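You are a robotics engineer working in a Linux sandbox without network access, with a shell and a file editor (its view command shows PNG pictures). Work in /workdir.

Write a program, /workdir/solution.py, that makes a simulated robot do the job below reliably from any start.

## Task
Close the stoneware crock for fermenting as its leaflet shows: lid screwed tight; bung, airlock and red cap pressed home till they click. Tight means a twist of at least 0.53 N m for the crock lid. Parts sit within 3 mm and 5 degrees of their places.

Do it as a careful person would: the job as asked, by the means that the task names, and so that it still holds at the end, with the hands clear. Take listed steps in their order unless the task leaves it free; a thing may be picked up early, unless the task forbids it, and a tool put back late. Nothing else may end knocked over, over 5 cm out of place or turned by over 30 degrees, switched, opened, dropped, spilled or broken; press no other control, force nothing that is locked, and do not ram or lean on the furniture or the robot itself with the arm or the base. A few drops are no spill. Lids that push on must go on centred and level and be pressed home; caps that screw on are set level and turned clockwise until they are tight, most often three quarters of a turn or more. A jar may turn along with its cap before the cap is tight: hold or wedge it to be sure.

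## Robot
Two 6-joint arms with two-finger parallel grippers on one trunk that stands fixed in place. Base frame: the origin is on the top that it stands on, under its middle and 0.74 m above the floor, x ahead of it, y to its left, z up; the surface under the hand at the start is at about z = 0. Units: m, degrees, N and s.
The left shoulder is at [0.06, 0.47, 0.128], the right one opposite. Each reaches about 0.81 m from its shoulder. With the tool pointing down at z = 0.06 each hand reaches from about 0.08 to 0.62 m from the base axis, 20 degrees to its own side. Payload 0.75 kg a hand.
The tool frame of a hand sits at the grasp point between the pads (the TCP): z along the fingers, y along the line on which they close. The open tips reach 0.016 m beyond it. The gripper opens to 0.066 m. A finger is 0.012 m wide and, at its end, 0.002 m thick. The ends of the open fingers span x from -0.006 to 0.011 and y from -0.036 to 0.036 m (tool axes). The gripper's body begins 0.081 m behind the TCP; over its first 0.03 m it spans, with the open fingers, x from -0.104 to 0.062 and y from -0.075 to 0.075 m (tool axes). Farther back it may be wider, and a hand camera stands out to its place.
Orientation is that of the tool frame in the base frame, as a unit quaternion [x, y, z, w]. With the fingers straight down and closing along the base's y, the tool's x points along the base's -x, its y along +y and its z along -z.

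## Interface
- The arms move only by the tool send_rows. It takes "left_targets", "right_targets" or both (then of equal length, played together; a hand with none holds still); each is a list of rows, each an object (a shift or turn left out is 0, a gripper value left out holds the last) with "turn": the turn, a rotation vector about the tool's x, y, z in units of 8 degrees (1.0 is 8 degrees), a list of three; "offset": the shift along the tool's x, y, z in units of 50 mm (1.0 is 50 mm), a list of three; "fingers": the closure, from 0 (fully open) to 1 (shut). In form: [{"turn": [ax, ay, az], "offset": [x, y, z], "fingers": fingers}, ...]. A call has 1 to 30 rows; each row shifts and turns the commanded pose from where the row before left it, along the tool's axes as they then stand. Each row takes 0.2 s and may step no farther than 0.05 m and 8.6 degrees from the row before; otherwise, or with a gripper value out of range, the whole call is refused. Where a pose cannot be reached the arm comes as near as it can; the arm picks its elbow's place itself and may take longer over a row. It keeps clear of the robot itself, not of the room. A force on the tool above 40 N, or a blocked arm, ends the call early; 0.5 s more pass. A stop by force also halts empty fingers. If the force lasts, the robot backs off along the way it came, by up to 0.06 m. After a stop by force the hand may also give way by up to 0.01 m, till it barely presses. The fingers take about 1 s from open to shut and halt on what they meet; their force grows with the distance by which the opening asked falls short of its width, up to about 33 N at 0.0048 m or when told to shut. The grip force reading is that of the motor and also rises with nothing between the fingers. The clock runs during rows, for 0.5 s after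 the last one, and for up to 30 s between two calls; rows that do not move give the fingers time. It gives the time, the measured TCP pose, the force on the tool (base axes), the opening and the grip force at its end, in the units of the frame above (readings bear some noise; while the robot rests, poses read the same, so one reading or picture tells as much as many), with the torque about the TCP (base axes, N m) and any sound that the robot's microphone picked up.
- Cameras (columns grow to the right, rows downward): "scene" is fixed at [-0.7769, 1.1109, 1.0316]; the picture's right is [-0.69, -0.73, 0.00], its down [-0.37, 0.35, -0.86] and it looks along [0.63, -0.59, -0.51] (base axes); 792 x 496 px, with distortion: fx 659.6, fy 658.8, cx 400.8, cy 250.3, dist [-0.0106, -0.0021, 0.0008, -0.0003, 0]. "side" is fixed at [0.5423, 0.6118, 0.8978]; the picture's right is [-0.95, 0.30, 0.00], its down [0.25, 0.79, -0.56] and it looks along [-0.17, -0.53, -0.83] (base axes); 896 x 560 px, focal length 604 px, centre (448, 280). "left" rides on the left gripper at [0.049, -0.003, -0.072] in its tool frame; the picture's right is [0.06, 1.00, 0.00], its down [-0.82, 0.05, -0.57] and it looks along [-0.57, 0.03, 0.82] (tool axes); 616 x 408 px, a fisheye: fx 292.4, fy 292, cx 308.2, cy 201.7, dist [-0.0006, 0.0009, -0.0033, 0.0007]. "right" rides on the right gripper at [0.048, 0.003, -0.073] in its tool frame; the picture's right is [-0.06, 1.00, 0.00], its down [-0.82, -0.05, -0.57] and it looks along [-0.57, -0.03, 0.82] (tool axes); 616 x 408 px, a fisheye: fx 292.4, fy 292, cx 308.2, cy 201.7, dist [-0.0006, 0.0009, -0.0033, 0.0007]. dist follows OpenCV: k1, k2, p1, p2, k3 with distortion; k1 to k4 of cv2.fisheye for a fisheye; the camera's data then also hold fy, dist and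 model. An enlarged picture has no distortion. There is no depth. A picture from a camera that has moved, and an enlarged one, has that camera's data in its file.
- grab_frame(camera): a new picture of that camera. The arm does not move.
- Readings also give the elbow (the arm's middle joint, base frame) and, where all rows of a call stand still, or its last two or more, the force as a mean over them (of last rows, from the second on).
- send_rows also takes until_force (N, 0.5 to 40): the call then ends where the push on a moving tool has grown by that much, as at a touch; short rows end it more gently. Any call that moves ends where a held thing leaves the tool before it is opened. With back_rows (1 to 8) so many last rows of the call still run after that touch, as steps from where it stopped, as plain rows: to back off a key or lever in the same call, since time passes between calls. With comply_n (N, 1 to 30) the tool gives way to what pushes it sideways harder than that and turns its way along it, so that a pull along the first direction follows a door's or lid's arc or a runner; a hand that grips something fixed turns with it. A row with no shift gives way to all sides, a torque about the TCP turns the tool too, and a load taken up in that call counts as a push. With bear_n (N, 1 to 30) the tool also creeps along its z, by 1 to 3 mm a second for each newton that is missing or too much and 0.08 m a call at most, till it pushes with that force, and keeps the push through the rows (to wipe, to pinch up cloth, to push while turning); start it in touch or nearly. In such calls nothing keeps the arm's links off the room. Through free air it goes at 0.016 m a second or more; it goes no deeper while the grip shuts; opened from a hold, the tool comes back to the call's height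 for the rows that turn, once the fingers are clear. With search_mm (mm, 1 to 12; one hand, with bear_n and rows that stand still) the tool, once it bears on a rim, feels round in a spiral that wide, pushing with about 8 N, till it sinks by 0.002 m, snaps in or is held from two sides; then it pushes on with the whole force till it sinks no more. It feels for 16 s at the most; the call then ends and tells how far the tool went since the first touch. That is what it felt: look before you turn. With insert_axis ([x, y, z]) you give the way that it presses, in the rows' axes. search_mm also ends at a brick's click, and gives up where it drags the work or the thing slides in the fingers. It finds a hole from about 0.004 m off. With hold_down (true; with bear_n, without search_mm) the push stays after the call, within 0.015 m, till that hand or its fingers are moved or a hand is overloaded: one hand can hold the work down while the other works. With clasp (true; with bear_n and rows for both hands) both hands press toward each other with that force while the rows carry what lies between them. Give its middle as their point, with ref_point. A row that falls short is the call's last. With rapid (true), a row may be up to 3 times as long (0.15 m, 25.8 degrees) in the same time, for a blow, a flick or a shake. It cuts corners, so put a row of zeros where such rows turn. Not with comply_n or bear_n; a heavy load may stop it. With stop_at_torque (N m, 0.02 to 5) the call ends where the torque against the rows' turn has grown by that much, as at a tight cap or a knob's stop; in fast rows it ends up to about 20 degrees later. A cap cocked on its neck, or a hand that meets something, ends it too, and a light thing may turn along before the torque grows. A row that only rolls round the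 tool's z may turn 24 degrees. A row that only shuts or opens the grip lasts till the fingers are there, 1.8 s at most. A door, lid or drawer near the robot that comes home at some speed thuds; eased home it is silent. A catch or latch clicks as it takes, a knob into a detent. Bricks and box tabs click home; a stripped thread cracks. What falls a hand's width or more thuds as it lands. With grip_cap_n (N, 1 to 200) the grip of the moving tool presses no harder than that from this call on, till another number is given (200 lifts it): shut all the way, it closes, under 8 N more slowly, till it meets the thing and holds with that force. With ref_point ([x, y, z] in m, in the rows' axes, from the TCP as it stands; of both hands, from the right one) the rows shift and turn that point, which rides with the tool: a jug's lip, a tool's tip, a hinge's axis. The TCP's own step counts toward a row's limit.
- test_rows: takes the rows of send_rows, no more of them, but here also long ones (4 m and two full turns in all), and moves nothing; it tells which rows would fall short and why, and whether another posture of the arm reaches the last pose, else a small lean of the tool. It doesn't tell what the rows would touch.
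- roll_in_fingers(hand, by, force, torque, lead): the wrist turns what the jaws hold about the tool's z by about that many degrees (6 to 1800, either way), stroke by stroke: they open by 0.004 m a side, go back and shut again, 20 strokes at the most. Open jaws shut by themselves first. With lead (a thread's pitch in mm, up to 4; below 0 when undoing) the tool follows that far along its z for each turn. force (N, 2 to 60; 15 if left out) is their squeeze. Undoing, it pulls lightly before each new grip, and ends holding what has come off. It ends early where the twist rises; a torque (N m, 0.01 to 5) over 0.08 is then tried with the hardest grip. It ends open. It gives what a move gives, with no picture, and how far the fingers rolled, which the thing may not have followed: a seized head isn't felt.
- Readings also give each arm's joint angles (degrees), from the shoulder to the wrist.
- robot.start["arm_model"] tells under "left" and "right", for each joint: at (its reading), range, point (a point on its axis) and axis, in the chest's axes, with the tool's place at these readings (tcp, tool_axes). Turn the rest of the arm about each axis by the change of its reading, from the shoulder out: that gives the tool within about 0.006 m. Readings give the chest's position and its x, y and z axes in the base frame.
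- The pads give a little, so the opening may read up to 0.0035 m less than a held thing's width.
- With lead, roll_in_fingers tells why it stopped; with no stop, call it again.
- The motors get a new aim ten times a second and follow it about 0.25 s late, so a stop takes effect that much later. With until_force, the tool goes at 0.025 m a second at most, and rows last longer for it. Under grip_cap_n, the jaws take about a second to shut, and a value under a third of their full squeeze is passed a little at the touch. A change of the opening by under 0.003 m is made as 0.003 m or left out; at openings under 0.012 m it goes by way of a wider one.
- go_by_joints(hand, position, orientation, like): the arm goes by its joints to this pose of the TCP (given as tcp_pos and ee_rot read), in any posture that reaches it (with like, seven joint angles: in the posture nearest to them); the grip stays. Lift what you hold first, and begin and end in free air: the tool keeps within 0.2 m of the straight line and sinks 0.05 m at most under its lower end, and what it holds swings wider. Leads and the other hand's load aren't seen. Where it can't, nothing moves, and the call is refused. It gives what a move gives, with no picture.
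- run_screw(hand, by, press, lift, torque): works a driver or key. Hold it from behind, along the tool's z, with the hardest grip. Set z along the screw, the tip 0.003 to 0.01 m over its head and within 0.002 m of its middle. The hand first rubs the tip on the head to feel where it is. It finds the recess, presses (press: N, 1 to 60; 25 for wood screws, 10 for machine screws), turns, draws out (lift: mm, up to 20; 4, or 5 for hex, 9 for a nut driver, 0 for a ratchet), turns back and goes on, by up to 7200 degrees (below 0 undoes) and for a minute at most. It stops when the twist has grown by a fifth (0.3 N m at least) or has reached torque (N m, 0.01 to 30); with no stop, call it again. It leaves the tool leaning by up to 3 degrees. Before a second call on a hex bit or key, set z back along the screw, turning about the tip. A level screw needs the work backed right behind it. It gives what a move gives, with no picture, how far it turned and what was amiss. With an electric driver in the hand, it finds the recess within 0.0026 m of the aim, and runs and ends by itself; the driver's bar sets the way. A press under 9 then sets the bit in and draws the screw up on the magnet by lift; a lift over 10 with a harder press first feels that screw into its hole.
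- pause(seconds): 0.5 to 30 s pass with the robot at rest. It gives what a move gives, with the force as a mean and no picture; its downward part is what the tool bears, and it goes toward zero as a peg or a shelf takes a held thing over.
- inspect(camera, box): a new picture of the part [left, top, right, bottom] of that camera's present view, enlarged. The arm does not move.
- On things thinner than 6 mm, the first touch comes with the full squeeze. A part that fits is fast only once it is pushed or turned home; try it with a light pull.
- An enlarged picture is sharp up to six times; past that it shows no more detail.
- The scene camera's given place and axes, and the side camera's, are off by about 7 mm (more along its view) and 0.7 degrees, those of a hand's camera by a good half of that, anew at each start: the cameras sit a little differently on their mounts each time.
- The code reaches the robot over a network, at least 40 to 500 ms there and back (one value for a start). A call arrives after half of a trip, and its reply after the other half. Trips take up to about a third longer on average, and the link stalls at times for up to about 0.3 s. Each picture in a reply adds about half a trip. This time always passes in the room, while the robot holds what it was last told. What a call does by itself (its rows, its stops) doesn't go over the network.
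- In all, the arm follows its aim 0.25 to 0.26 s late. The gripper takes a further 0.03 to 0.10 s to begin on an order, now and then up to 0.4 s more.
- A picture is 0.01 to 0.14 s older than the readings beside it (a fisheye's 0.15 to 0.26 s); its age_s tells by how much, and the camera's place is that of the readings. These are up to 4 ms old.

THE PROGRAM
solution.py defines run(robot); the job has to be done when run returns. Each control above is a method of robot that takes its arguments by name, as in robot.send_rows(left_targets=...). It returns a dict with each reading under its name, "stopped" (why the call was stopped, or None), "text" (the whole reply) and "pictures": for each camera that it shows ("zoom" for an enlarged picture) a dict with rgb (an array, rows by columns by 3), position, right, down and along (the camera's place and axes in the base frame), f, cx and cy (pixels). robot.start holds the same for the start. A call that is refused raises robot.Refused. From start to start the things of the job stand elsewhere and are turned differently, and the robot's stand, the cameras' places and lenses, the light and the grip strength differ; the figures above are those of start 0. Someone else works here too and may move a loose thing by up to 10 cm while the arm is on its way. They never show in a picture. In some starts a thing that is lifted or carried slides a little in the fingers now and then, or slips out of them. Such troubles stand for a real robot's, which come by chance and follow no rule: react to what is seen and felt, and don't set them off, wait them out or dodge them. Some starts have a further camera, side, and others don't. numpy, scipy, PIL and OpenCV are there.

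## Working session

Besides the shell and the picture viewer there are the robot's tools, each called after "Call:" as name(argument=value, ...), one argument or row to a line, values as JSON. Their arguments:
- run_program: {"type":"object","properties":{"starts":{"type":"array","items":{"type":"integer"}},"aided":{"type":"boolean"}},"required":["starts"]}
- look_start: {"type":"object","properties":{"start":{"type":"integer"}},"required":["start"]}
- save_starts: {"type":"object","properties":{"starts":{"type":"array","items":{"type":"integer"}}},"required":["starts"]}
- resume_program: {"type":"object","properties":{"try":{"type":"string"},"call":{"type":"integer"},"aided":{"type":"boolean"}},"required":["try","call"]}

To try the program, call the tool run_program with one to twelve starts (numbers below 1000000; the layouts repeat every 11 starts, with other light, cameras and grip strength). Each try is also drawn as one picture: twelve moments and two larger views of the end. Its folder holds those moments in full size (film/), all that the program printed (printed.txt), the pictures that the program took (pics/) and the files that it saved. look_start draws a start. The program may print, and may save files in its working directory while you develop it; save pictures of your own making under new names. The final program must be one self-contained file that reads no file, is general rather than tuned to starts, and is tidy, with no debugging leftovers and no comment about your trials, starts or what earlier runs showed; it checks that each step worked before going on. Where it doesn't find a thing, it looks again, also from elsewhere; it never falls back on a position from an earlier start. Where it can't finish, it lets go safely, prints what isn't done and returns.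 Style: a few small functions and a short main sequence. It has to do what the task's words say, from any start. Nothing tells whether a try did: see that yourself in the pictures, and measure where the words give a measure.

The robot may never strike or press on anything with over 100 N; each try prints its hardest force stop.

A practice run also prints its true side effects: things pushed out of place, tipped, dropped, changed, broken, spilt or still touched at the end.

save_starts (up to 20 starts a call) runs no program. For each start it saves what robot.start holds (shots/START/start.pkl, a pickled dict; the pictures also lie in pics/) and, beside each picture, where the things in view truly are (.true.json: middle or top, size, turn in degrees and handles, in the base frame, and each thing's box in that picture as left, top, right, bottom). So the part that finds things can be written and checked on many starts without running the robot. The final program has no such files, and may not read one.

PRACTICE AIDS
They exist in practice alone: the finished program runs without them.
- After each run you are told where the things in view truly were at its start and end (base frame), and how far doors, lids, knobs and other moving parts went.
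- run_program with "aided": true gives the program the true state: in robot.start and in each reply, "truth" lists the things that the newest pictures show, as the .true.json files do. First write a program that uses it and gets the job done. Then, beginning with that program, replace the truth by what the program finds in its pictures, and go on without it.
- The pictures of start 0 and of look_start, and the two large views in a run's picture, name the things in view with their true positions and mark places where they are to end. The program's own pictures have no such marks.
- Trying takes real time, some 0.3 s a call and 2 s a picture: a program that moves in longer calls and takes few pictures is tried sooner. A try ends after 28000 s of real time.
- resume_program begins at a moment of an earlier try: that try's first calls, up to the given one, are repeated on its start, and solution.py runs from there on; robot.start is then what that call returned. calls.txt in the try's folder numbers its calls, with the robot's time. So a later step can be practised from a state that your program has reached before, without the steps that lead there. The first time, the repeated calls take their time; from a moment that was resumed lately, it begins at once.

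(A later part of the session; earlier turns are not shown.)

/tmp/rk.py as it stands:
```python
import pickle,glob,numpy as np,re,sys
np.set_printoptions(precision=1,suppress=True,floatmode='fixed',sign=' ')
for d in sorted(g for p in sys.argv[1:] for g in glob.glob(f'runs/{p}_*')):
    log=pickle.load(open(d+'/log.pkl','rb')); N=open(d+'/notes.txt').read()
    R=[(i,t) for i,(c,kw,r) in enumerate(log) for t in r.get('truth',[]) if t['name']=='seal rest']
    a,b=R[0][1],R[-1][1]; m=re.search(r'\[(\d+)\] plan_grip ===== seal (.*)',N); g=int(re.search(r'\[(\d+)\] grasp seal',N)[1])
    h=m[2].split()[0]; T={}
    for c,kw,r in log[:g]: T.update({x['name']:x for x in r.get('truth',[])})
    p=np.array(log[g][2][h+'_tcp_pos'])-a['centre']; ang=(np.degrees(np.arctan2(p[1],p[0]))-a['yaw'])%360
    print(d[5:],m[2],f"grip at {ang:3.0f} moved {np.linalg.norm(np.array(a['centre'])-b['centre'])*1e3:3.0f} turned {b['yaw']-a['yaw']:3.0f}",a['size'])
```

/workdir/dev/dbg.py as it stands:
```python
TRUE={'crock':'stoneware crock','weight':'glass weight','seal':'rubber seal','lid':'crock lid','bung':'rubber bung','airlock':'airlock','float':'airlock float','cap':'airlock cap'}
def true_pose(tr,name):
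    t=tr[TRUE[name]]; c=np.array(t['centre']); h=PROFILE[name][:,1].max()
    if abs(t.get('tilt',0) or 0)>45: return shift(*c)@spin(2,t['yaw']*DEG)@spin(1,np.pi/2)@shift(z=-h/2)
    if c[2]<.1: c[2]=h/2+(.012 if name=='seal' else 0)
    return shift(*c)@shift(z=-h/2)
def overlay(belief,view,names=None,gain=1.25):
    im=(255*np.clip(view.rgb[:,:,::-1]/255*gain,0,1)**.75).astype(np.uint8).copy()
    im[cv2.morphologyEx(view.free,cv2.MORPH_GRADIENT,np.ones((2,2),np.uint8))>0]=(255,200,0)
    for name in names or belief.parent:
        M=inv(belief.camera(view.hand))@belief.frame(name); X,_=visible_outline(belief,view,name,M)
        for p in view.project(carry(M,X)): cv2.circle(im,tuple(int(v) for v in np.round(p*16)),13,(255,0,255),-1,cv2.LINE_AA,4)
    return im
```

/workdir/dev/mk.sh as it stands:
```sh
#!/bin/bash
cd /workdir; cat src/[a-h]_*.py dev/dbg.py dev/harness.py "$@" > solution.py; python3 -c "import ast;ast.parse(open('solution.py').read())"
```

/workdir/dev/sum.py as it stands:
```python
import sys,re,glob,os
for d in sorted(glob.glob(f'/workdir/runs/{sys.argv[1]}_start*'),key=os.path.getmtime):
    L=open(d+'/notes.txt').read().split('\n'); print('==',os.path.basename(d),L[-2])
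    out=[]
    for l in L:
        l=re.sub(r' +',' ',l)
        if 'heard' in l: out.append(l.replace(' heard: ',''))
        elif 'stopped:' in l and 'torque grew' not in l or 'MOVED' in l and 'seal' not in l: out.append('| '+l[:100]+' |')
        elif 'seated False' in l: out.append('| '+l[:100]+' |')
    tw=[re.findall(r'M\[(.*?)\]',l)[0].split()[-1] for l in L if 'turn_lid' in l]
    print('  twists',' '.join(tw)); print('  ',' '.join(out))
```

```bash
cd /workdir; python3 dev/sum.py 043; python3 /tmp/rk.py 043; grep -h MOVED runs/043_start{75,82,84,85,88}/notes.txt; grep -n "seated.*weight" runs/043_start77/notes.txt
```

```text
== 043_start81 real 968 s, cpu 63 s
  twists 15. 8. -46. 13. 58. 63. 78. 106.
   [280]snap [326]snap [431]snap
== 043_start75 real 1025 s, cpu 68 s
  twists 20. 16. -45. 18. 67. 71. 71. 80. 82. 60. 48. 39. 41.
   [285]snap [332]snap | [347] MOVED float [0.097, 0.231, 0.015] -> [0.065, 0.296, 0.015] tilt 0 | [461]snap
== 043_start76 real 1036 s, cpu 59 s
  twists 15. 17. -39. 17. 68. 107.
   [283]snap [330]snap [440]snap
== 043_start80 real 1022 s, cpu 62 s
  twists 14. 11. -23. 45. 78. 74. 75. 73. 52. 28. 24. 29. 27.
   [299]snap [348]snap [456]snap
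== 043_start78 real 1052 s, cpu 68 s
  twists 23. 19. -16. 23. 44. 63. 76. 72. 85.
   | [186] seated False bel[ -1.4 0. 177.2] tilt[-0.2 -0.1] | true lid[ 0. 0. 175.] t0 y-17 | [298]snap [363]snap [477]snap
== 043_start83 real 1115 s, cpu 60 s
  twists 20. 21. 22. 26. 23. -28. 78. 99. 81.
   [353]snap [402]snap [511]snap
== 043_start79 real 1123 s, cpu 61 s
  twists 14. 18. -27. 23. 45. 55. 63. 72. 76. 78. 78. 71. 60.
   [281]snap [332]snap [440]snap
== 043_start84 real 1093 s, cpu 67 s
  twists 21. 26. 21. 18. -53. 21. 57. 89.
   | [143] MOVED lid [0.501, -0.158, 0.022] -> [0.558, -0.224, 0.022] tilt 0 | [347]snap [394]snap [518]snap
== 043_start82 real 1097 s, cpu 70 s
  twists 21. 24. 21. 19. 24. 19. -47. 44. 70. 94.
   | [143] MOVED lid [0.443, -0.179, 0.022] -> [0.485, -0.149, 0.022] tilt 0 | | [144] MOVED lid [0.485, -0.149, 0.022] -> [0.495, -0.141, 0.022] tilt 0 | [354]snap [403]snap [520]snap
== 043_start85 real 1133 s, cpu 60 s
  twists 23. 18. -55. 17. 71. 69. 82. 92.
   | [166] stopped: stopped in row 6 (right hand): the held thing left the tool; the commanded pose is no | [329]snap [381]snap [491]snap
== 043_start88 real 1169 s, cpu 65 s
  twists 22. 20. 18. 18. 20. -40. 54. 78. 84. 86.
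   | [157] MOVED lid [0.497, -0.24, 0.022] -> [0.543, -0.266, 0.022] tilt 0 | | [158] MOVED lid [0.543, -0.266, 0.022] -> [0.56, -0.275, 0.022] tilt 0 | [364]snap [409]snap [524]snap
== 043_start77 real 1240 s, cpu 65 s
  twists 25. 19. 22. 21. 23. 20. -45. 48. 70. 82. 92.
   [367]snap [417]snap [535]snap
043_start75 left tilt 0 worth 1.14  grip at 184 moved   1 turned   1 [0.062, 0.125, 0.012]
043_start76 left tilt 0 worth 1.12  grip at  95 moved   1 turned   1 [0.062, 0.125, 0.012]
043_start77 left tilt 20 worth 0.84  grip at 177 moved   5 turned  -2 [0.062, 0.125, 0.012]
043_start78 left tilt 0 worth 1.13  grip at 184 moved   5 turned   0 [0.062, 0.125, 0.012]
043_start79 left tilt 0 worth 1.11  grip at 182 moved   2 turned   2 [0.062, 0.125, 0.012]
043_start80 left tilt 0 worth 1.11  grip at 282 moved   4 turned   3 [0.062, 0.125, 0.012]
043_start81 left tilt 15 worth 0.91  grip at 102 moved   2 turned   0 [0.062, 0.125, 0.012]
043_start82 left tilt 20 worth 0.83  grip at 180 moved   5 turned  -5 [0.062, 0.125, 0.012]
043_start83 left tilt 45 worth 0.39  grip at 103 moved   1 turned   0 [0.062, 0.125, 0.012]
043_start84 left tilt 10 worth 0.96  grip at 101 moved   4 turned  -2 [0.062, 0.125, 0.012]
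043_start85 left tilt 0 worth 1.14  grip at 182 moved   4 turned   2 [0.062, 0.125, 0.012]
043_start88 left tilt 20 worth 0.82  grip at 177 moved   6 turned  -3 [0.062, 0.125, 0.012]
[347] MOVED float [0.097, 0.231, 0.015] -> [0.065, 0.296, 0.015] tilt 0
[111] MOVED seal [0.43, 0.213, 0.015] -> [0.424, 0.214, 0.016] tilt 3
[143] MOVED lid [0.443, -0.179, 0.022] -> [0.485, -0.149, 0.022] tilt 0
[144] MOVED lid [0.485, -0.149, 0.022] -> [0.495, -0.141, 0.022] tilt 0
[143] MOVED lid [0.501, -0.158, 0.022] -> [0.558, -0.224, 0.022] tilt 0
[157] MOVED lid [0.497, -0.24, 0.022] -> [0.543, -0.266, 0.022] tilt 0
[158] MOVED lid [0.543, -0.266, 0.022] -> [0.56, -0.275, 0.022] tilt 0
44:[115] seated True bel[ -0.4   0.8 139.6] tilt[-0.3  0.6] | true weight[  0.   0. 139.] t0 y-15
```

View /workdir/runs/043_start85/film.png

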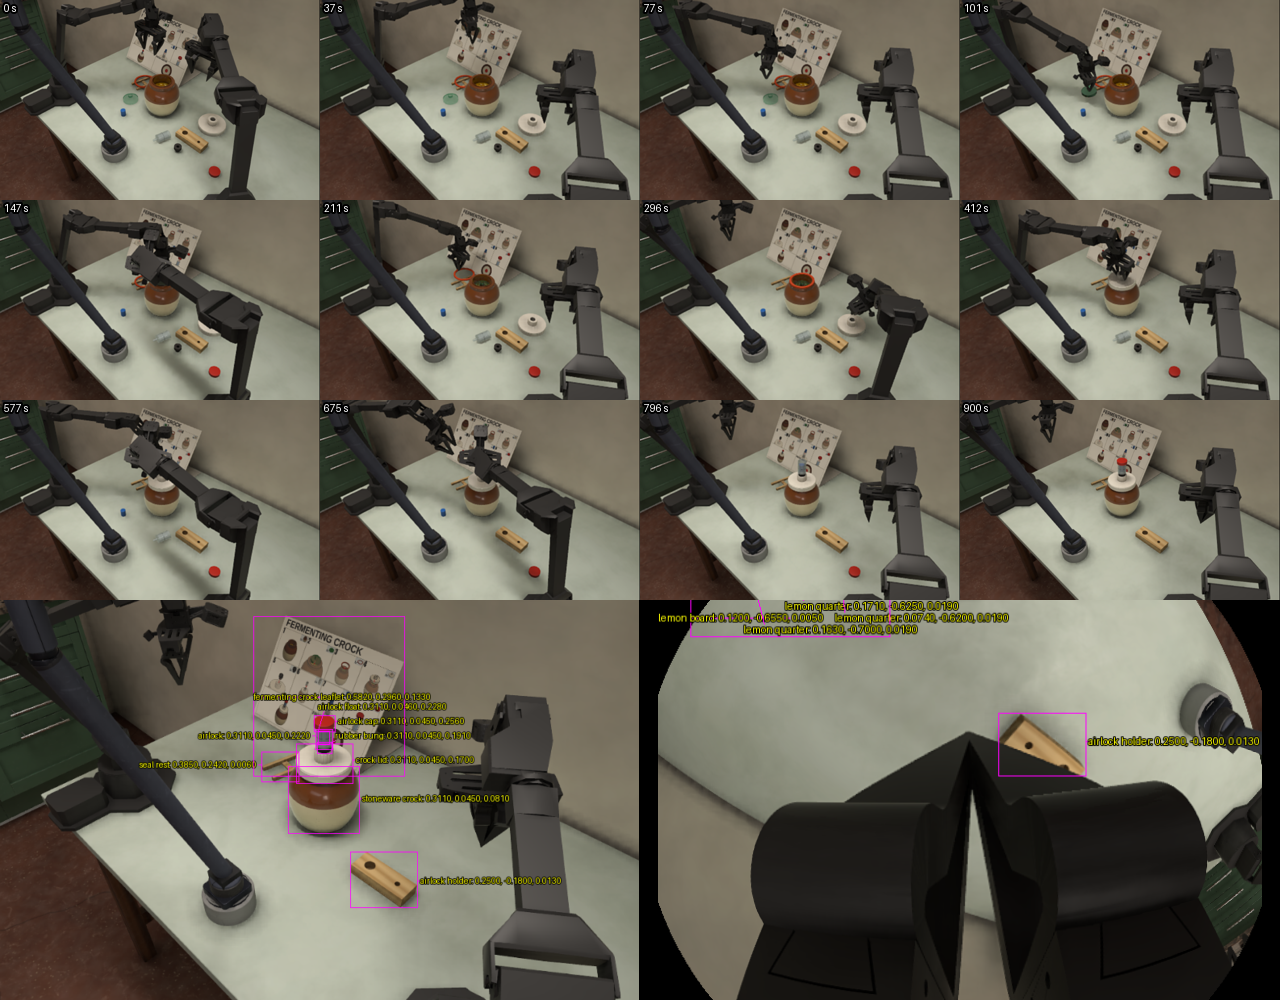

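```bash
cd /workdir; for s in 80 75 79; do echo == $s; grep -E "turn_lid|grasp lid|seated" runs/043_start$s/notes.txt | grep -v -E "weight|seal\[|float" | cut -c1-190 | tail -15; done
```

```text
== 80
[215] turn_lid 130 False lid[  0.   0. 171.] t0 y-177 crock[254.  18.  81.] t0 y-85 F[-0.5  3.   9.4] M[-62. -89.  11.] op41.1 g32.5
[228] grasp lid miss[ 0.5  0.3 -1.1  0.4  0.5 -0.1] F[ 3.5 -7.  -0.2] M[-1.  9.  0.] op39.8 g32.8
[230] turn_lid 106 True lid[  0.   0. 170.] t0 y78 crock[254.  18.  81.] t0 y-85 F[ 2.6 -4.5  7.4] M[ 12.  -1. -23.] op40.2 g33.2
[232] turn_lid -0 False lid[  0.   0. 170.] t0 y78 crock[254.  18.  81.] t0 y-85 F[-2.8  4.3 17.4] M[-42. -55.  45.] op39.8 g32.6
[233] turn_lid 1 False lid[  0.   0. 170.] t0 y78 crock[254.  18.  81.] t0 y-85 F[-4.2  6.3 16.6] M[-42. -68.  78.] op40.0 g32.8
[234] turn_lid 2 False lid[  0.   0. 170.] t0 y78 crock[254.  18.  81.] t0 y-85 F[-2.8  4.3 18.7] M[-25. -52.  74.] op40.2 g32.8
[235] turn_lid 2 False lid[  0.   0. 170.] t0 y78 crock[254.  18.  81.] t0 y-85 F[-5.4  9.3 16.8] M[-36. -64.  75.] op40.3 g32.5
[236] turn_lid 2 False lid[  0.   0. 170.] t0 y77 crock[254.  18.  81.] t0 y-85 F[-3.6  7.1 20.5] M[-27. -48.  73.] op40.3 g32.7
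[237] turn_lid 3 False lid[  0.   0. 170.] t0 y77 crock[254.  18.  81.] t0 y-85 F[-3.3  9.9 16.3] M[-38. -51.  52.] op40.5 g33.0
[238] turn_lid 3 False lid[  0.   0. 170.] t0 y77 crock[254.  18.  81.] t0 y-85 F[-3.  10.1 17.1] M[-37. -44.  28.] op40.2 g32.8
[239] turn_lid 2 False lid[  0.   0. 170.] t0 y77 crock[254.  18.  81.] t0 y-85 F[-3.6  9.4 16. ] M[-40. -46.  24.] op39.7 g33.1
[240] turn_lid 2 False lid[  0.   0. 170.] t0 y77 crock[254.  18.  81.] t0 y-85 F[-3.9 10.8 15.8] M[-42. -48.  29.] op39.5 g33.1
[241] turn_lid 2 False lid[  0.   0. 170.] t0 y77 crock[254.  18.  81.] t0 y-85 F[-2.8 10.9 19.8] M[-18. -20.  27.] op39.4 g32.9
[249] seated True bel[ -0.1   1.1 170.7] tilt[0.  0.1] | true lid[  0.   0. 170.] t0 y77
[443] seated True bel[  1.    1.1 256.5] tilt[0.7 0. ] | true cap[  0.   1. 257.] t0 y-25
== 75
[208] turn_lid 129 False lid[  0.   0. 172.] t0 y-67 crock[232.  15.  81.] t0 y-129 F[ 0.5 -1.9  7.4] M[-20. -39.  16.] op40.0 g27.2
[220] grasp lid miss[ 0.3  0.1 -0.4  0.4  0.1  0. ] F[  5.  -13.9   1.1] M[49. 13.  6.] op40.8 g27.0
[222] turn_lid 125 True lid[  0.   0. 170.] t0 y174 crock[232.  15.  81.] t0 y-129 F[ 5.6 -5.5 11.3] M[ 35.  27. -45.] op39.8 g25.3
[224] turn_lid 0 False lid[  0.   0. 170.] t0 y174 crock[232.  15.  81.] t0 y-129 F[-1.9  3.6 22.6] M[-25. -26.  18.] op39.8 g24.6
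[225] turn_lid 0 False lid[  0.   0. 170.] t0 y174 crock[232.  15.  81.] t0 y-129 F[-5.8  9.2 16.8] M[-38. -86.  67.] op39.8 g25.2
[226] turn_lid 2 False lid[  0.   0. 170.] t0 y173 crock[232.  15.  81.] t0 y-129 F[-5.2 10.5 16.9] M[-38. -76.  71.] op39.8 g24.6
[227] turn_lid 2 False lid[  0.   0. 170.] t0 y173 crock[232.  15.  81.] t0 y-129 F[-4.7 10.2 15.9] M[-48. -48.  71.] op40.0 g24.3
[228] turn_lid 1 False lid[  0.   0. 170.] t0 y173 crock[232.  15.  81.] t0 y-129 F[-4.7 10.9 16.2] M[-36. -74.  80.] op40.0 g24.1
[229] turn_lid 2 False lid[  0.   0. 170.] t0 y173 crock[232.  15.  81.] t0 y-129 F[-4.2  8.9 19.8] M[-31. -76.  82.] op40.0 g24.3
[230] turn_lid 3 False lid[  0.   0. 170.] t0 y173 crock[232.  15.  81.] t0 y-129 F[-4.9 14.2 17. ] M[-39. -50.  60.] op40.0 g24.5
[231] turn_lid 2 False lid[  0.   0. 170.] t0 y173 crock[232.  15.  81.] t0 y-129 F[-5.3 14.1 17.2] M[-52. -59.  48.] op39.4 g22.7
[232] turn_lid 3 False lid[  0.   0. 170.] t0 y173 crock[232.  15.  81.] t0 y-129 F[-3.7 13.7 17.4] M[-46. -43.  39.] op38.8 g21.6
[233] turn_lid 2 False lid[  0.   0. 170.] t0 y173 crock[232.  15.  81.] t0 y-129 F[-3.1 12.1 17.5] M[-38. -42.  41.] op38.4 g25.8
[241] seated True bel[ -0.8   0.9 170.2] tilt[-0.2 -0.1] | true lid[  0.   0. 170.] t0 y173
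[445] seated True bel[ -0.7   0.4 256.5] tilt[ 0.4 -0.1] | true cap[  0.   1. 257.] t0 y-2
== 79
[198] turn_lid 129 False lid[  0.   0. 171.] t0 y-86 crock[316.  52.  81.] t0 y-101 F[0.  1.8 8.5] M[ 2.  4. 18.] op40.0 g32.8
[211] grasp lid miss[-0.3 -0.1 -0.7  0.2 -0.1 -0.2] F[  7.4 -13.2   4.4] M[56. 32.  7.] op40.7 g32.5
[213] turn_lid 106 True lid[  0.   0. 170.] t0 y171 crock[316.  52.  81.] t0 y-101 F[ 1.6 -3.1  9.5] M[ 16. -12. -27.] op40.0 g30.5
[215] turn_lid 1 False lid[  0.   0. 170.] t0 y171 crock[316.  52.  81.] t0 y-101 F[-5.6  7.9 17.5] M[-13. -45.  23.] op40.0 g30.6
[216] turn_lid 1 False lid[  0.   0. 170.] t0 y170 crock[316.  52.  81.] t0 y-101 F[-6.2  7.2 17. ] M[-15. -71.  45.] op40.0 g30.5
[217] turn_lid 2 False lid[  0.   0. 170.] t0 y170 crock[316.  52.  81.] t0 y-101 F[-7.1  7.8 16.8] M[-14. -66.  55.] op40.0 g30.4
[218] turn_lid 2 False lid[  0.   0. 170.] t0 y169 crock[316.  52.  81.] t0 y-101 F[-6.8  6.7 17.4] M[-19. -48.  63.] op40.0 g30.4
[219] turn_lid 2 False lid[  0.   0. 170.] t0 y169 crock[316.  52.  81.] t0 y-101 F[-9.2 10.  15.6] M[-19. -78.  72.] op40.0 g30.2
[220] turn_lid 2 False lid[  0.   0. 170.] t0 y169 crock[316.  52.  81.] t0 y-101 F[-7.3  9.1 18. ] M[-10. -54.  76.] op40.0 g30.2
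[221] turn_lid 2 False lid[  0.   0. 170.] t0 y168 crock[316.  52.  81.] t0 y-101 F[-7.9 10.2 16.1] M[-13. -71.  78.] op40.0 g30.3
[222] turn_lid 2 False lid[  0.   0. 170.] t0 y168 crock[316.  52.  81.] t0 y-101 F[-8.6 12.  16.1] M[-20. -52.  78.] op40.0 g30.8
[223] turn_lid 3 False lid[  0.   0. 170.] t0 y168 crock[316.  52.  81.] t0 y-101 F[-8.4 12.3 17.8] M[-12. -55.  71.] op40.0 g31.8
[224] turn_lid 2 False lid[  0.   0. 170.] t0 y168 crock[316.  52.  81.] t0 y-101 F[-6.1 11.3 20.8] M[-21. -45.  60.] op40.0 g31.3
[232] seated True bel[ -0.3   0.1 170.4] tilt[ 0.2 -0. ] | true lid[  0.   0. 170.] t0 y168
[426] seated True bel[  1.    0.3 255.7] tilt[ 0.2 -0.3] | true cap[  0.   0. 257.] t0 y8
```

```bash
cd /workdir; cat src/[a-h]_*.py > solution.py; python3 -c "import solution" && grep -n -i -E "truth|open\(|pickle|imwrite" solution.py; rm -rf __pycache__; wc solution.py; md5sum solution.py
```

```text
 1287  8321 62245 solution.py
527992fbbbdcb1c739854e3ab9324c76  solution.py
```

Call:
run_program(
  starts=[100,101,102,103,104,105,106,107,108,109,110,111],
  aided=false,
)

```text
start 100: the program ran to its end; ended at 882 s after 451 calls; force stops 0; side effects: none; picture: runs/044_start100/film.png
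truly, at the start (base frame, m): stoneware crock middle [0.272, 0.029, 0.081], turned 16.0 degrees; glass weight middle [0.244, 0.189, 0.017], turned -93.0 degrees; rubber seal middle [0.382, 0.207, 0.015], turned -103.0 degrees; airlock float middle [0.131, 0.2, 0.015], turned -128.0 degrees; crock lid middle [0.557, -0.197, 0.022], turned -55.0 degrees; rubber bung middle [0.391, -0.359, 0.013], turned 110.0 degrees; airlock middle [0.122, -0.214, 0.017], turned -32.0 degrees; airlock cap middle [0.23, -0.314, 0.006], turned -22.0 degrees; airlock holder middle [0.25, -0.18, 0.013], turned -90.0 degrees; seal rest middle [0.382, 0.207, 0.006], turned -103.0 degrees; fermenting crock leaflet middle [0.579, 0.286, 0.133], turned -92.0 degrees; light switch rocker middle [0.684, 0.15, 0.453], turned to 7.0 degrees (shut -7.0, open 7.0)
truly, at the end (base frame, m): stoneware crock middle [0.271, 0.029, 0.081], turned 15.0 degrees; glass weight middle [0.271, 0.028, 0.139], turned -124.0 degrees; rubber seal middle [0.272, 0.029, 0.161], turned -131.0 degrees; airlock float middle [0.273, 0.029, 0.228], turned -146.0 degrees; crock lid middle [0.271, 0.029, 0.17], turned -42.0 degrees; rubber bung middle [0.271, 0.029, 0.191], turned -160.0 degrees; airlock middle [0.271, 0.029, 0.222], turned -90.0 degrees; airlock cap middle [0.271, 0.029, 0.256], turned 78.0 degrees; airlock holder middle [0.25, -0.18, 0.013], turned -90.0 degrees; lemon quarter middle [0.171, -0.625, 0.019], turned -38.0 degrees; seal rest middle [0.383, 0.208, 0.006], turned -102.0 degrees; lemon quarter middle [0.074, -0.62, 0.019], turned -55.0 degrees; lemon board middle [0.12, -0.655, 0.005], turned -90.0 degrees; lemon quarter middle [0.163, -0.7, 0.019], turned -63.0 degrees; fermenting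 crock leaflet middle [0.579, 0.286, 0.133], turned -92.0 degrees
truly, parts that move: light switch rocker turns from -7 (shut) to 7 (open) degrees: 7 at the start, 7 to 7 on the way, 7 at the end
The crock is closed.

start 101: the program ran to its end; ended at 817 s after 464 calls; force stops 0; side effects: none; picture: runs/044_start101/film.png
truly, at the start (base frame, m): stoneware crock middle [0.316, 0.052, 0.081], turned -101.0 degrees; glass weight middle [0.133, -0.003, 0.017], turned -94.0 degrees; rubber seal middle [0.392, 0.226, 0.015], turned -95.0 degrees; airlock float middle [0.269, 0.236, 0.015], turned 114.0 degrees; crock lid middle [0.492, -0.2, 0.022], turned 113.0 degrees; rubber bung middle [0.203, -0.095, 0.013], turned -107.0 degrees; airlock middle [0.378, -0.389, 0.017], turned -93.0 degrees; airlock cap middle [0.19, -0.307, 0.006], turned 90.0 degrees; airlock holder middle [0.25, -0.18, 0.013], turned -90.0 degrees; seal rest middle [0.392, 0.226, 0.006], turned -95.0 degrees; fermenting crock leaflet middle [0.578, 0.346, 0.133], turned -90.0 degrees; light switch rocker middle [0.683, 0.15, 0.453], turned to 7.0 degrees (shut -7.0, open 7.0)
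truly, at the end (base frame, m): stoneware crock middle [0.316, 0.052, 0.081], turned -101.0 degrees; glass weight middle [0.315, 0.052, 0.139], turned -93.0 degrees; rubber seal middle [0.317, 0.052, 0.161], turned -137.0 degrees; airlock float middle [0.316, 0.052, 0.228], turned 133.0 degrees; crock lid middle [0.316, 0.052, 0.17], turned 153.0 degrees; rubber bung middle [0.316, 0.053, 0.191], turned -89.0 degrees; airlock middle [0.316, 0.053, 0.222], turned -139.0 degrees; airlock cap middle [0.316, 0.053, 0.256], turned -180.0 degrees; airlock holder middle [0.25, -0.18, 0.013], turned -90.0 degrees; seal rest middle [0.392, 0.228, 0.006], turned -92.0 degrees; lemon quarter middle [0.171, -0.625, 0.019], turned -38.0 degrees; lemon quarter middle [0.074, -0.62, 0.019], turned -55.0 degrees; lemon board middle [0.12, -0.655, 0.005], turned -90.0 degrees; fermenting crock leaflet middle [0.578, 0.346, 0.133], turned -90.0 degrees; lemon quarter middle [0.164, -0.7, 0.019], turned -63.0 degrees
truly, parts that move: light switch rocker turns from -7 (shut) to 7 (open) degrees: 7 at the start, 7 to 7 on the way, 7 at the end
The crock is closed.

start 102: the program ran to its end; ended at 755 s after 451 calls; force stops 0; side effects: none; picture: runs/044_start102/film.png
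truly, at the start (base frame, m): stoneware crock middle [0.254, 0.018, 0.081], turned -85.0 degrees; glass weight middle [0.221, 0.182, 0.017], turned 149.0 degrees; rubber seal middle [0.441, 0.191, 0.015], turned -75.0 degrees; airlock float middle [0.49, 0.361, 0.015], turned 79.0 degrees; crock lid middle [0.567, -0.032, 0.022], turned 74.0 degrees; rubber bung middle [0.442, -0.283, 0.013], turned 144.0 degrees; airlock middle [0.446, -0.174, 0.017], turned -106.0 degrees; airlock cap middle [0.344, -0.358, 0.006], turned -125.0 degrees; airlock holder middle [0.3, -0.18, 0.013], turned -90.0 degrees; seal rest middle [0.441, 0.191, 0.006], turned -75.0 degrees; fermenting crock leaflet middle [0.634, 0.293, 0.133], turned -90.0 degrees
truly, at the end (base frame, m): stoneware crock middle [0.254, 0.018, 0.081], turned -85.0 degrees; glass weight middle [0.254, 0.018, 0.139], turned 109.0 degrees; rubber seal middle [0.253, 0.018, 0.161], turned -88.0 degrees; airlock float middle [0.254, 0.018, 0.228], turned 49.0 degrees; crock lid middle [0.254, 0.018, 0.17], turned 76.0 degrees; rubber bung middle [0.254, 0.018, 0.191], turned 156.0 degrees; airlock middle [0.254, 0.018, 0.222], turned -40.0 degrees; airlock cap middle [0.254, 0.018, 0.256], turned -25.0 degrees; airlock holder middle [0.3, -0.18, 0.013], turned -90.0 degrees; lemon quarter middle [0.221, -0.625, 0.019], turned -38.0 degrees; lemon quarter middle [0.124, -0.62, 0.019], turned -55.0 degrees; seal rest middle [0.438, 0.196, 0.006], turned -71.0 degrees; lemon board middle [0.17, -0.655, 0.005], turned -90.0 degrees; lemon quarter middle [0.214, -0.7, 0.019], turned -63.0 degrees; lemon quarter middle [0.117, -0.7, 0.019], turned -30.0 degrees
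truly, parts that move: light switch rocker turns from -7 (shut) to 7 (open) degrees: 7 at the start, 7 to 7 on the way, 7 at the end
The crock is closed.

start 103: the program ran to its end; ended at 795 s after 448 calls; force stops 0; side effects: none; picture: runs/044_start103/film.png
truly, at the start (base frame, m): stoneware crock middle [0.252, -0.05, 0.081], turned -180.0 degrees; glass weight middle [0.233, 0.141, 0.017], turned -95.0 degrees; rubber seal middle [0.396, 0.204, 0.015], turned -80.0 degrees; airlock float middle [0.14, 0.241, 0.015], turned 164.0 degrees; crock lid middle [0.437, -0.11, 0.022], turned -88.0 degrees; rubber bung middle [0.424, 0.08, 0.013], turned 82.0 degrees; airlock middle [0.236, -0.183, 0.017], turned 99.0 degrees; airlock cap middle [0.371, -0.387, 0.006], turned -104.0 degrees; airlock holder middle [0.3, -0.23, 0.013], turned -90.0 degrees; seal rest middle [0.396, 0.204, 0.006], turned -80.0 degrees; fermenting crock leaflet middle [0.629, 0.24, 0.133], turned -90.0 degrees
truly, at the end (base frame, m): stoneware crock middle [0.253, -0.051, 0.081], turned 180.0 degrees; glass weight middle [0.252, -0.05, 0.139], turned -125.0 degrees; rubber seal middle [0.254, -0.05, 0.161], turned -133.0 degrees; airlock float middle [0.253, -0.05, 0.228], turned -131.0 degrees; crock lid middle [0.253, -0.051, 0.17], turned -78.0 degrees; rubber bung middle [0.253, -0.051, 0.191], turned 42.0 degrees; airlock middle [0.253, -0.051, 0.222], turned -30.0 degrees; airlock cap middle [0.253, -0.051, 0.256], turned -3.0 degrees; airlock holder middle [0.3, -0.23, 0.013], turned -90.0 degrees; seal rest middle [0.392, 0.206, 0.006], turned -81.0 degrees; lemon quarter middle [0.221, -0.675, 0.019], turned -38.0 degrees; lemon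 quarter middle [0.124, -0.67, 0.019], turned -55.0 degrees
truly, parts that move: light switch rocker turns from -7 (shut) to 7 (open) degrees: 7 at the start, 7 to 7 on the way, 7 at the end
The crock is closed.

start 104: the program ran to its end; ended at 851 s after 542 calls; force stops 0; side effects: none; picture: runs/044_start104/film.png
truly, at the start (base frame, m): stoneware crock middle [0.414, 0.009, 0.081], turned -106.0 degrees; glass weight middle [0.245, 0.245, 0.017], turned -83.0 degrees; rubber seal middle [0.43, 0.213, 0.015], turned -82.0 degrees; airlock float middle [0.251, 0.126, 0.015], turned 88.0 degrees; crock lid middle [0.443, -0.179, 0.022], turned 78.0 degrees; rubber bung middle [0.219, -0.034, 0.013], turned 118.0 degrees; airlock middle [0.23, -0.389, 0.017], turned -36.0 degrees; airlock cap middle [0.55, -0.31, 0.006], turned 176.0 degrees; airlock holder middle [0.3, -0.23, 0.013], turned -90.0 degrees; seal rest middle [0.43, 0.213, 0.006], turned -82.0 degrees; fermenting crock leaflet middle [0.634, 0.279, 0.133], turned -89.0 degrees
truly, at the end (base frame, m): stoneware crock middle [0.411, 0.009, 0.081], turned -109.0 degrees; glass weight middle [0.411, 0.008, 0.139], turned -34.0 degrees; rubber seal middle [0.411, 0.009, 0.161], turned -84.0 degrees; airlock float middle [0.411, 0.009, 0.228], turned 101.0 degrees; crock lid middle [0.411, 0.009, 0.17], turned 119.0 degrees; rubber bung middle [0.411, 0.009, 0.191], turned 162.0 degrees; airlock middle [0.411, 0.009, 0.222], turned -141.0 degrees; airlock cap middle [0.411, 0.009, 0.256], turned 162.0 degrees; airlock holder middle [0.3, -0.23, 0.013], turned -90.0 degrees; seal rest middle [0.427, 0.214, 0.006], turned -82.0 degrees; lemon quarter middle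 [0.221, -0.675, 0.019], turned -38.0 degrees; lemon quarter middle [0.124, -0.67, 0.019], turned -55.0 degrees
truly, parts that move: light switch rocker turns from -7 (shut) to 7 (open) degrees: 7 at the start, 7 to 7 on the way, 7 at the end
Trouble: the bung is not where it was.
The crock is closed.

start 105: the program ran to its end; ended at 903 s after 490 calls; force stops 0; side effects: none; picture: runs/044_start105/film.png
truly, at the start (base frame, m): stoneware crock middle [0.451, -0.081, 0.081], turned -120.0 degrees; glass weight middle [0.277, 0.1, 0.017], turned -175.0 degrees; rubber seal middle [0.342, 0.248, 0.015], turned -104.0 degrees; airlock float middle [0.154, -0.016, 0.015], turned -147.0 degrees; crock lid middle [0.507, -0.308, 0.022], turned -9.0 degrees; rubber bung middle [0.254, -0.035, 0.013], turned -173.0 degrees; airlock middle [0.273, -0.088, 0.017], turned 142.0 degrees; airlock cap middle [0.362, -0.297, 0.006], turned 63.0 degrees; airlock holder middle [0.25, -0.18, 0.013], turned -90.0 degrees; seal rest middle [0.342, 0.248, 0.006], turned -104.0 degrees; fermenting crock leaflet middle [0.571, 0.275, 0.133], turned -90.0 degrees; light switch rocker middle [0.683, 0.15, 0.453], turned to 7.0 degrees (shut -7.0, open 7.0)
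truly, at the end (base frame, m): stoneware crock middle [0.451, -0.081, 0.081], turned -120.0 degrees; glass weight middle [0.451, -0.082, 0.139], turned 156.0 degrees; rubber seal middle [0.452, -0.081, 0.161], turned -44.0 degrees; airlock float middle [0.45, -0.081, 0.228], turned 139.0 degrees; crock lid middle [0.451, -0.081, 0.17], turned 1.0 degrees; rubber bung middle [0.451, -0.081, 0.191], turned 135.0 degrees; airlock middle [0.451, -0.081, 0.222], turned 162.0 degrees; airlock cap middle [0.451, -0.081, 0.256], turned 22.0 degrees; airlock holder middle [0.249, -0.182, 0.013], turned -90.0 degrees; seal rest middle [0.342, 0.248, 0.006], turned -104.0 degrees; lemon quarter middle [0.171, -0.625, 0.019], turned -38.0 degrees; lemon quarter middle [0.074, -0.62, 0.019], turned -55.0 degrees; lemon board middle [0.12, -0.655, 0.005], turned -90.0 degrees; fermenting crock leaflet middle [0.571, 0.275, 0.133], turned -90.0 degrees; lemon quarter middle [0.164, -0.7, 0.019], turned -63.0 degrees
truly, parts that move: light switch rocker turns from -7 (shut) to 7 (open) degrees: 7 at the start, 7 to 7 on the way, 7 at the end
The crock is closed.

start 106: the program ran to its end; ended at 829 s after 472 calls; force stops 0; side effects: none; picture: runs/044_start106/film.png
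truly, at the start (base frame, m): stoneware crock middle [0.37, 0.022, 0.081], turned -89.0 degrees; glass weight middle [0.186, 0.078, 0.017], turned -121.0 degrees; rubber seal middle [0.392, 0.195, 0.015], turned -81.0 degrees; airlock float middle [0.251, 0.18, 0.015], turned 38.0 degrees; crock lid middle [0.501, -0.158, 0.022], turned -130.0 degrees; rubber bung middle [0.169, -0.048, 0.013], turned -60.0 degrees; airlock middle [0.166, -0.149, 0.017], turned 79.0 degrees; airlock cap middle [0.378, -0.326, 0.006], turned -150.0 degrees; airlock holder middle [0.256, -0.147, 0.013], turned -95.0 degrees; seal rest middle [0.392, 0.195, 0.006], turned -81.0 degrees; fermenting crock leaflet middle [0.587, 0.287, 0.133], turned -90.0 degrees; light switch rocker middle [0.684, 0.15, 0.453], turned to 7.0 degrees (shut -7.0, open 7.0)
truly, at the end (base frame, m): stoneware crock middle [0.37, 0.022, 0.081], turned -90.0 degrees; glass weight middle [0.369, 0.022, 0.139], turned -110.0 degrees; rubber seal middle [0.37, 0.023, 0.161], turned -53.0 degrees; airlock float middle [0.37, 0.022, 0.228], turned 31.0 degrees; crock lid middle [0.37, 0.022, 0.17], turned -150.0 degrees; rubber bung middle [0.37, 0.022, 0.191], turned -60.0 degrees; airlock middle [0.37, 0.022, 0.222], turned 49.0 degrees; airlock cap middle [0.37, 0.022, 0.256], turned -49.0 degrees; airlock holder middle [0.256, -0.147, 0.013], turned -95.0 degrees; lemon quarter middle [0.171, -0.625, 0.019], turned -38.0 degrees; seal rest middle [0.39, 0.196, 0.006], turned -82.0 degrees; lemon quarter middle [0.074, -0.62, 0.019], turned -55.0 degrees; lemon board middle [0.12, -0.655, 0.005], turned -90.0 degrees; lemon quarter middle [0.163, -0.7, 0.019], turned -63.0 degrees; fermenting crock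 leaflet middle [0.587, 0.287, 0.133], turned -90.0 degrees
truly, parts that move: light switch rocker turns from -7 (shut) to 7 (open) degrees: 7 at the start, 7 to 7 on the way, 7 at the end
The crock is closed.

start 107: the program ran to its end; ended at 931 s after 518 calls; force stops 0; side effects: none; picture: runs/044_start107/film.png
truly, at the start (base frame, m): stoneware crock middle [0.312, 0.046, 0.081], turned -92.0 degrees; glass weight middle [0.249, 0.194, 0.017], turned -98.0 degrees; rubber seal middle [0.387, 0.241, 0.015], turned -104.0 degrees; airlock float middle [0.158, 0.14, 0.015], turned 23.0 degrees; crock lid middle [0.378, -0.191, 0.022], turned -152.0 degrees; rubber bung middle [0.176, -0.17, 0.013], turned -153.0 degrees; airlock middle [0.17, -0.086, 0.017], turned -18.0 degrees; airlock cap middle [0.193, -0.333, 0.006], turned -103.0 degrees; airlock holder middle [0.25, -0.18, 0.013], turned -90.0 degrees; seal rest middle [0.387, 0.241, 0.006], turned -104.0 degrees; fermenting crock leaflet middle [0.582, 0.297, 0.133], turned -91.0 degrees; light switch rocker middle [0.683, 0.15, 0.453], turned to 7.0 degrees (shut -7.0, open 7.0)
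truly, at the end (base frame, m): stoneware crock middle [0.311, 0.047, 0.081], turned -91.0 degrees; glass weight middle [0.311, 0.047, 0.139], turned -138.0 degrees; rubber seal middle [0.312, 0.048, 0.161], turned -133.0 degrees; airlock float middle [0.311, 0.048, 0.228], turned 63.0 degrees; crock lid middle [0.311, 0.047, 0.17], turned -179.0 degrees; rubber bung middle [0.311, 0.047, 0.191], turned 59.0 degrees; airlock middle [0.311, 0.047, 0.222], turned -151.0 degrees; airlock cap middle [0.311, 0.047, 0.256], turned 177.0 degrees; airlock holder middle [0.25, -0.18, 0.013], turned -90.0 degrees; seal rest middle [0.387, 0.243, 0.006], turned -100.0 degrees; lemon quarter middle [0.171, -0.625, 0.019], turned -38.0 degrees; lemon quarter middle [0.074, -0.62, 0.019], turned -55.0 degrees; lemon board middle [0.12, -0.655, 0.005], turned -90.0 degrees; lemon quarter middle [0.164, -0.7, 0.019], turned -63.0 degrees; fermenting crock leaflet middle [0.582, 0.297, 0.133], turned -91.0 degrees
truly, parts that move: light switch rocker turns from -7 (shut) to 7 (open) degrees: 7 at the start, 7 to 7 on the way, 7 at the end
Trouble: the lid is not tight.
Trouble: the fingers missed the bung.
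The crock is closed.

start 108: the program ran to its end; ended at 754 s after 455 calls; force stops 0; side effects: none; picture: runs/044_start108/film.png
truly, at the start (base frame, m): stoneware crock middle [0.232, 0.015, 0.081], turned -129.0 degrees; glass weight middle [0.436, -0.052, 0.017], turned -178.0 degrees; rubber seal middle [0.311, 0.266, 0.015], turned -108.0 degrees; airlock float middle [0.097, 0.231, 0.015], turned 149.0 degrees; crock lid middle [0.419, -0.212, 0.022], turned 167.0 degrees; rubber bung middle [0.312, -0.322, 0.013], turned -120.0 degrees; airlock middle [0.238, -0.319, 0.017], turned 7.0 degrees; airlock cap middle [0.402, -0.362, 0.006], turned -1.0 degrees; airlock holder middle [0.25, -0.18, 0.013], turned -90.0 degrees; seal rest middle [0.311, 0.266, 0.006], turned -108.0 degrees; fermenting crock leaflet middle [0.581, 0.296, 0.133], turned -90.0 degrees; light switch rocker middle [0.683, 0.15, 0.453], turned to 7.0 degrees (shut -7.0, open 7.0)
truly, at the end (base frame, m): stoneware crock middle [0.232, 0.015, 0.081], turned -129.0 degrees; glass weight middle [0.231, 0.015, 0.139], turned -156.0 degrees; rubber seal middle [0.233, 0.015, 0.161], turned -140.0 degrees; airlock float middle [0.233, 0.015, 0.228], turned 108.0 degrees; crock lid middle [0.232, 0.015, 0.17], turned -170.0 degrees; rubber bung middle [0.232, 0.015, 0.191], turned -50.0 degrees; airlock middle [0.232, 0.015, 0.222], turned -60.0 degrees; airlock cap middle [0.232, 0.015, 0.256], turned -1.0 degrees; seal rest middle [0.31, 0.267, 0.006], turned -107.0 degrees; airlock holder middle [0.25, -0.18, 0.013], turned -90.0 degrees; lemon quarter middle [0.171, -0.625, 0.019], turned -38.0 degrees; lemon quarter middle [0.074, -0.62, 0.019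], turned -55.0 degrees; lemon board middle [0.12, -0.655, 0.005], turned -90.0 degrees; fermenting crock leaflet middle [0.581, 0.296, 0.133], turned -90.0 degrees; lemon quarter middle [0.164, -0.7, 0.019], turned -63.0 degrees
truly, parts that move: light switch rocker turns from -7 (shut) to 7 (open) degrees: 7 at the start, 7 to 7 on the way, 7 at the end
The crock is closed.

start 109: the program ran to its end; ended at 948 s after 507 calls; force stops 0; side effects: none; picture: runs/044_start109/film.png
truly, at the start (base frame, m): stoneware crock middle [0.184, -0.008, 0.081], turned -86.0 degrees; glass weight middle [0.398, -0.048, 0.017], turned -52.0 degrees; rubber seal middle [0.392, 0.105, 0.015], turned -73.0 degrees; airlock float middle [0.179, 0.212, 0.015], turned 168.0 degrees; crock lid middle [0.49, -0.223, 0.022], turned 12.0 degrees; rubber bung middle [0.328, -0.141, 0.013], turned -147.0 degrees; airlock middle [0.343, -0.244, 0.017], turned 180.0 degrees; airlock cap middle [0.197, -0.357, 0.006], turned -18.0 degrees; airlock holder middle [0.25, -0.18, 0.013], turned -90.0 degrees; seal rest middle [0.392, 0.105, 0.006], turned -73.0 degrees; fermenting crock leaflet middle [0.585, 0.264, 0.133], turned -89.0 degrees; light switch rocker middle [0.684, 0.15, 0.453], turned to 7.0 degrees (shut -7.0, open 7.0)
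truly, at the end (base frame, m): stoneware crock middle [0.185, -0.008, 0.081], turned -86.0 degrees; glass weight middle [0.184, -0.008, 0.139], turned -32.0 degrees; rubber seal middle [0.186, -0.007, 0.161], turned -65.0 degrees; airlock float middle [0.185, -0.007, 0.228], turned 119.0 degrees; crock lid middle [0.185, -0.008, 0.17], turned 31.0 degrees; rubber bung middle [0.185, -0.008, 0.191], turned -127.0 degrees; airlock middle [0.185, -0.008, 0.222], turned -31.0 degrees; airlock cap middle [0.185, -0.008, 0.256], turned 161.0 degrees; airlock holder middle [0.25, -0.18, 0.013], turned -90.0 degrees; lemon quarter middle [0.171, -0.625, 0.019], turned -38.0 degrees; lemon quarter middle [0.074, -0.62, 0.019], turned -55.0 degrees; lemon board middle [0.12, -0.655, 0.005], turned -90.0 degrees; lemon quarter middle [0.163, -0.7, 0.019], turned -63.0 degrees; seal rest middle [0.393, 0.105, 0.006], turned -72.0 degrees; fermenting crock leaflet middle [0.585, 0.264, 0.133], turned -89.0 degrees
truly, parts that move: light switch rocker turns from -7 (shut) to 7 (open) degrees: 7 at the start, 7 to 7 on the way, 7 at the end
Trouble: the weight is not where it was.
Trouble: the lid is not tight.
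The crock is closed.

start 110: the program ran to its end; ended at 1000 s after 569 calls; force stops 0; side effects: none; picture: runs/044_start110/film.png
truly, at the start (base frame, m): stoneware crock middle [0.383, -0.006, 0.081], turned 117.0 degrees; glass weight middle [0.311, 0.204, 0.017], turned -52.0 degrees; rubber seal middle [0.443, 0.199, 0.015], turned -86.0 degrees; airlock float middle [0.135, 0.081, 0.015], turned -169.0 degrees; crock lid middle [0.497, -0.24, 0.022], turned -92.0 degrees; rubber bung middle [0.376, -0.419, 0.013], turned -7.0 degrees; airlock middle [0.168, -0.018, 0.017], turned 145.0 degrees; airlock cap middle [0.275, -0.345, 0.006], turned 10.0 degrees; airlock holder middle [0.3, -0.23, 0.013], turned -90.0 degrees; seal rest middle [0.443, 0.199, 0.006], turned -86.0 degrees; fermenting crock leaflet middle [0.633, 0.255, 0.133], turned -88.0 degrees
truly, at the end (base frame, m): stoneware crock middle [0.383, -0.006, 0.081], turned 117.0 degrees; glass weight middle [0.382, -0.006, 0.139], turned -18.0 degrees; rubber seal middle [0.383, -0.007, 0.161], turned -114.0 degrees; airlock float middle [0.382, -0.007, 0.228], turned 119.0 degrees; crock lid middle [0.383, -0.006, 0.17], turned -49.0 degrees; rubber bung middle [0.383, -0.006, 0.191], turned 80.0 degrees; airlock middle [0.383, -0.006, 0.222], turned -178.0 degrees; airlock cap middle [0.383, -0.006, 0.256], turned 110.0 degrees; airlock holder middle [0.301, -0.228, 0.013], turned -90.0 degrees; seal rest middle [0.44, 0.2, 0.006], turned -88.0 degrees; lemon quarter middle [0.221, -0.675, 0.019], turned -38.0 degrees; lemon quarter middle [0.124, -0.67, 0.019], turned -55.0 degrees
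truly, parts that move: light switch rocker turns from -7 (shut) to 7 (open) degrees: 7 at the start, 7 to 7 on the way, 7 at the end
Trouble: the lid is not tight.
The crock is closed.

start 111: the program ran to its end; ended at 804 s after 449 calls; force stops 0; side effects: none; picture: runs/044_start111/film.png
truly, at the start (base frame, m): stoneware crock middle [0.272, 0.029, 0.081], turned 16.0 degrees; glass weight middle [0.244, 0.189, 0.017], turned -93.0 degrees; rubber seal middle [0.382, 0.207, 0.015], turned -103.0 degrees; airlock float middle [0.131, 0.2, 0.015], turned -128.0 degrees; crock lid middle [0.557, -0.197, 0.022], turned -55.0 degrees; rubber bung middle [0.391, -0.359, 0.013], turned 110.0 degrees; airlock middle [0.122, -0.214, 0.017], turned -32.0 degrees; airlock cap middle [0.23, -0.314, 0.006], turned -22.0 degrees; airlock holder middle [0.25, -0.18, 0.013], turned -90.0 degrees; seal rest middle [0.382, 0.207, 0.006], turned -103.0 degrees; fermenting crock leaflet middle [0.579, 0.286, 0.133], turned -92.0 degrees; light switch rocker middle [0.684, 0.15, 0.453], turned to 7.0 degrees (shut -7.0, open 7.0)
truly, at the end (base frame, m): stoneware crock middle [0.272, 0.029, 0.081], turned 15.0 degrees; glass weight middle [0.272, 0.029, 0.139], turned -124.0 degrees; rubber seal middle [0.273, 0.03, 0.161], turned -133.0 degrees; airlock float middle [0.272, 0.028, 0.228], turned -147.0 degrees; crock lid middle [0.272, 0.029, 0.17], turned -34.0 degrees; rubber bung middle [0.272, 0.029, 0.191], turned -161.0 degrees; airlock middle [0.272, 0.029, 0.222], turned -88.0 degrees; airlock cap middle [0.272, 0.029, 0.256], turned 79.0 degrees; airlock holder middle [0.25, -0.18, 0.013], turned -90.0 degrees; seal rest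 middle [0.383, 0.208, 0.006], turned -101.0 degrees; lemon quarter middle [0.171, -0.625, 0.019], turned -38.0 degrees; lemon quarter middle [0.074, -0.62, 0.019], turned -55.0 degrees; lemon board middle [0.12, -0.655, 0.005], turned -90.0 degrees; lemon quarter middle [0.163, -0.7, 0.019], turned -63.0 degrees; fermenting crock leaflet middle [0.579, 0.286, 0.133], turned -92.0 degrees
truly, parts that move: light switch rocker turns from -7 (shut) to 7 (open) degrees: 7 at the start, 7 to 7 on the way, 7 at the end
The crock is closed.
```

```bash
cd /workdir; ls runs/044_start107; sed -n '1,3p;225,232p' runs/044_start107/calls.txt | cut -c1-400; cat runs/044_start107/printed.txt
```

```text
calls.txt
film
film.png
pics
printed.txt
solution.py
1 4.2 s send_rows
2 8.9 s send_rows
3 12.3 s send_rows
225 407.6 s send_rows
226 408.7 s send_rows
227 409.8 s send_rows
228 410.9 s send_rows
229 412.0 s send_rows
230 413.1 s send_rows
231 414.3 s send_rows
232 415.4 s send_rows
Trouble: the lid is not tight.
Trouble: the fingers missed the bung.
The crock is closed.
```

View /workdir/runs/044_start107/film.png

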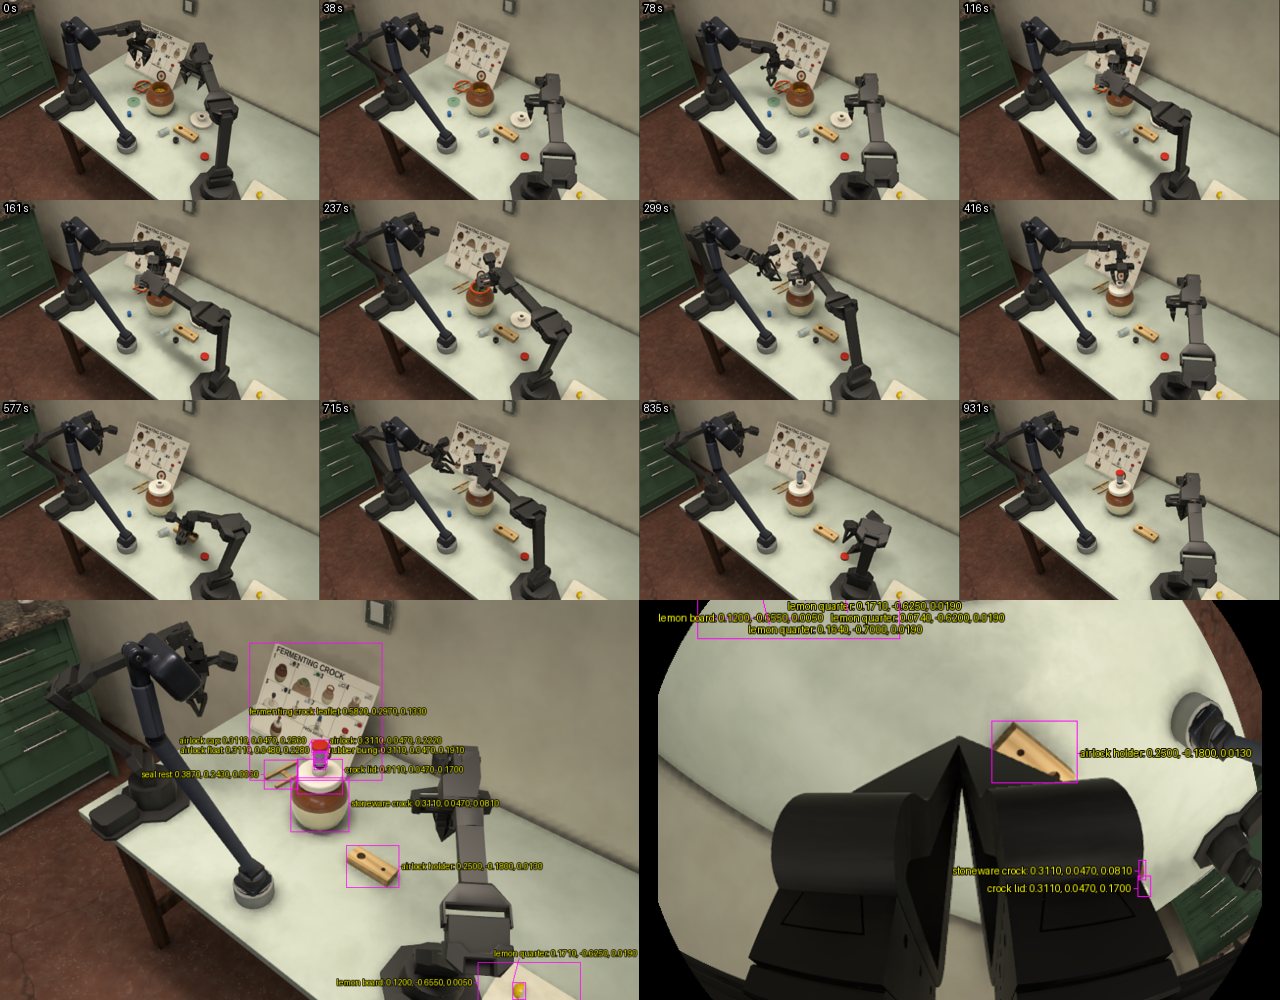

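```bash
cd /workdir; cp solution.py dev/final_044.py; dev/mk.sh
```

```text
(no output)
```

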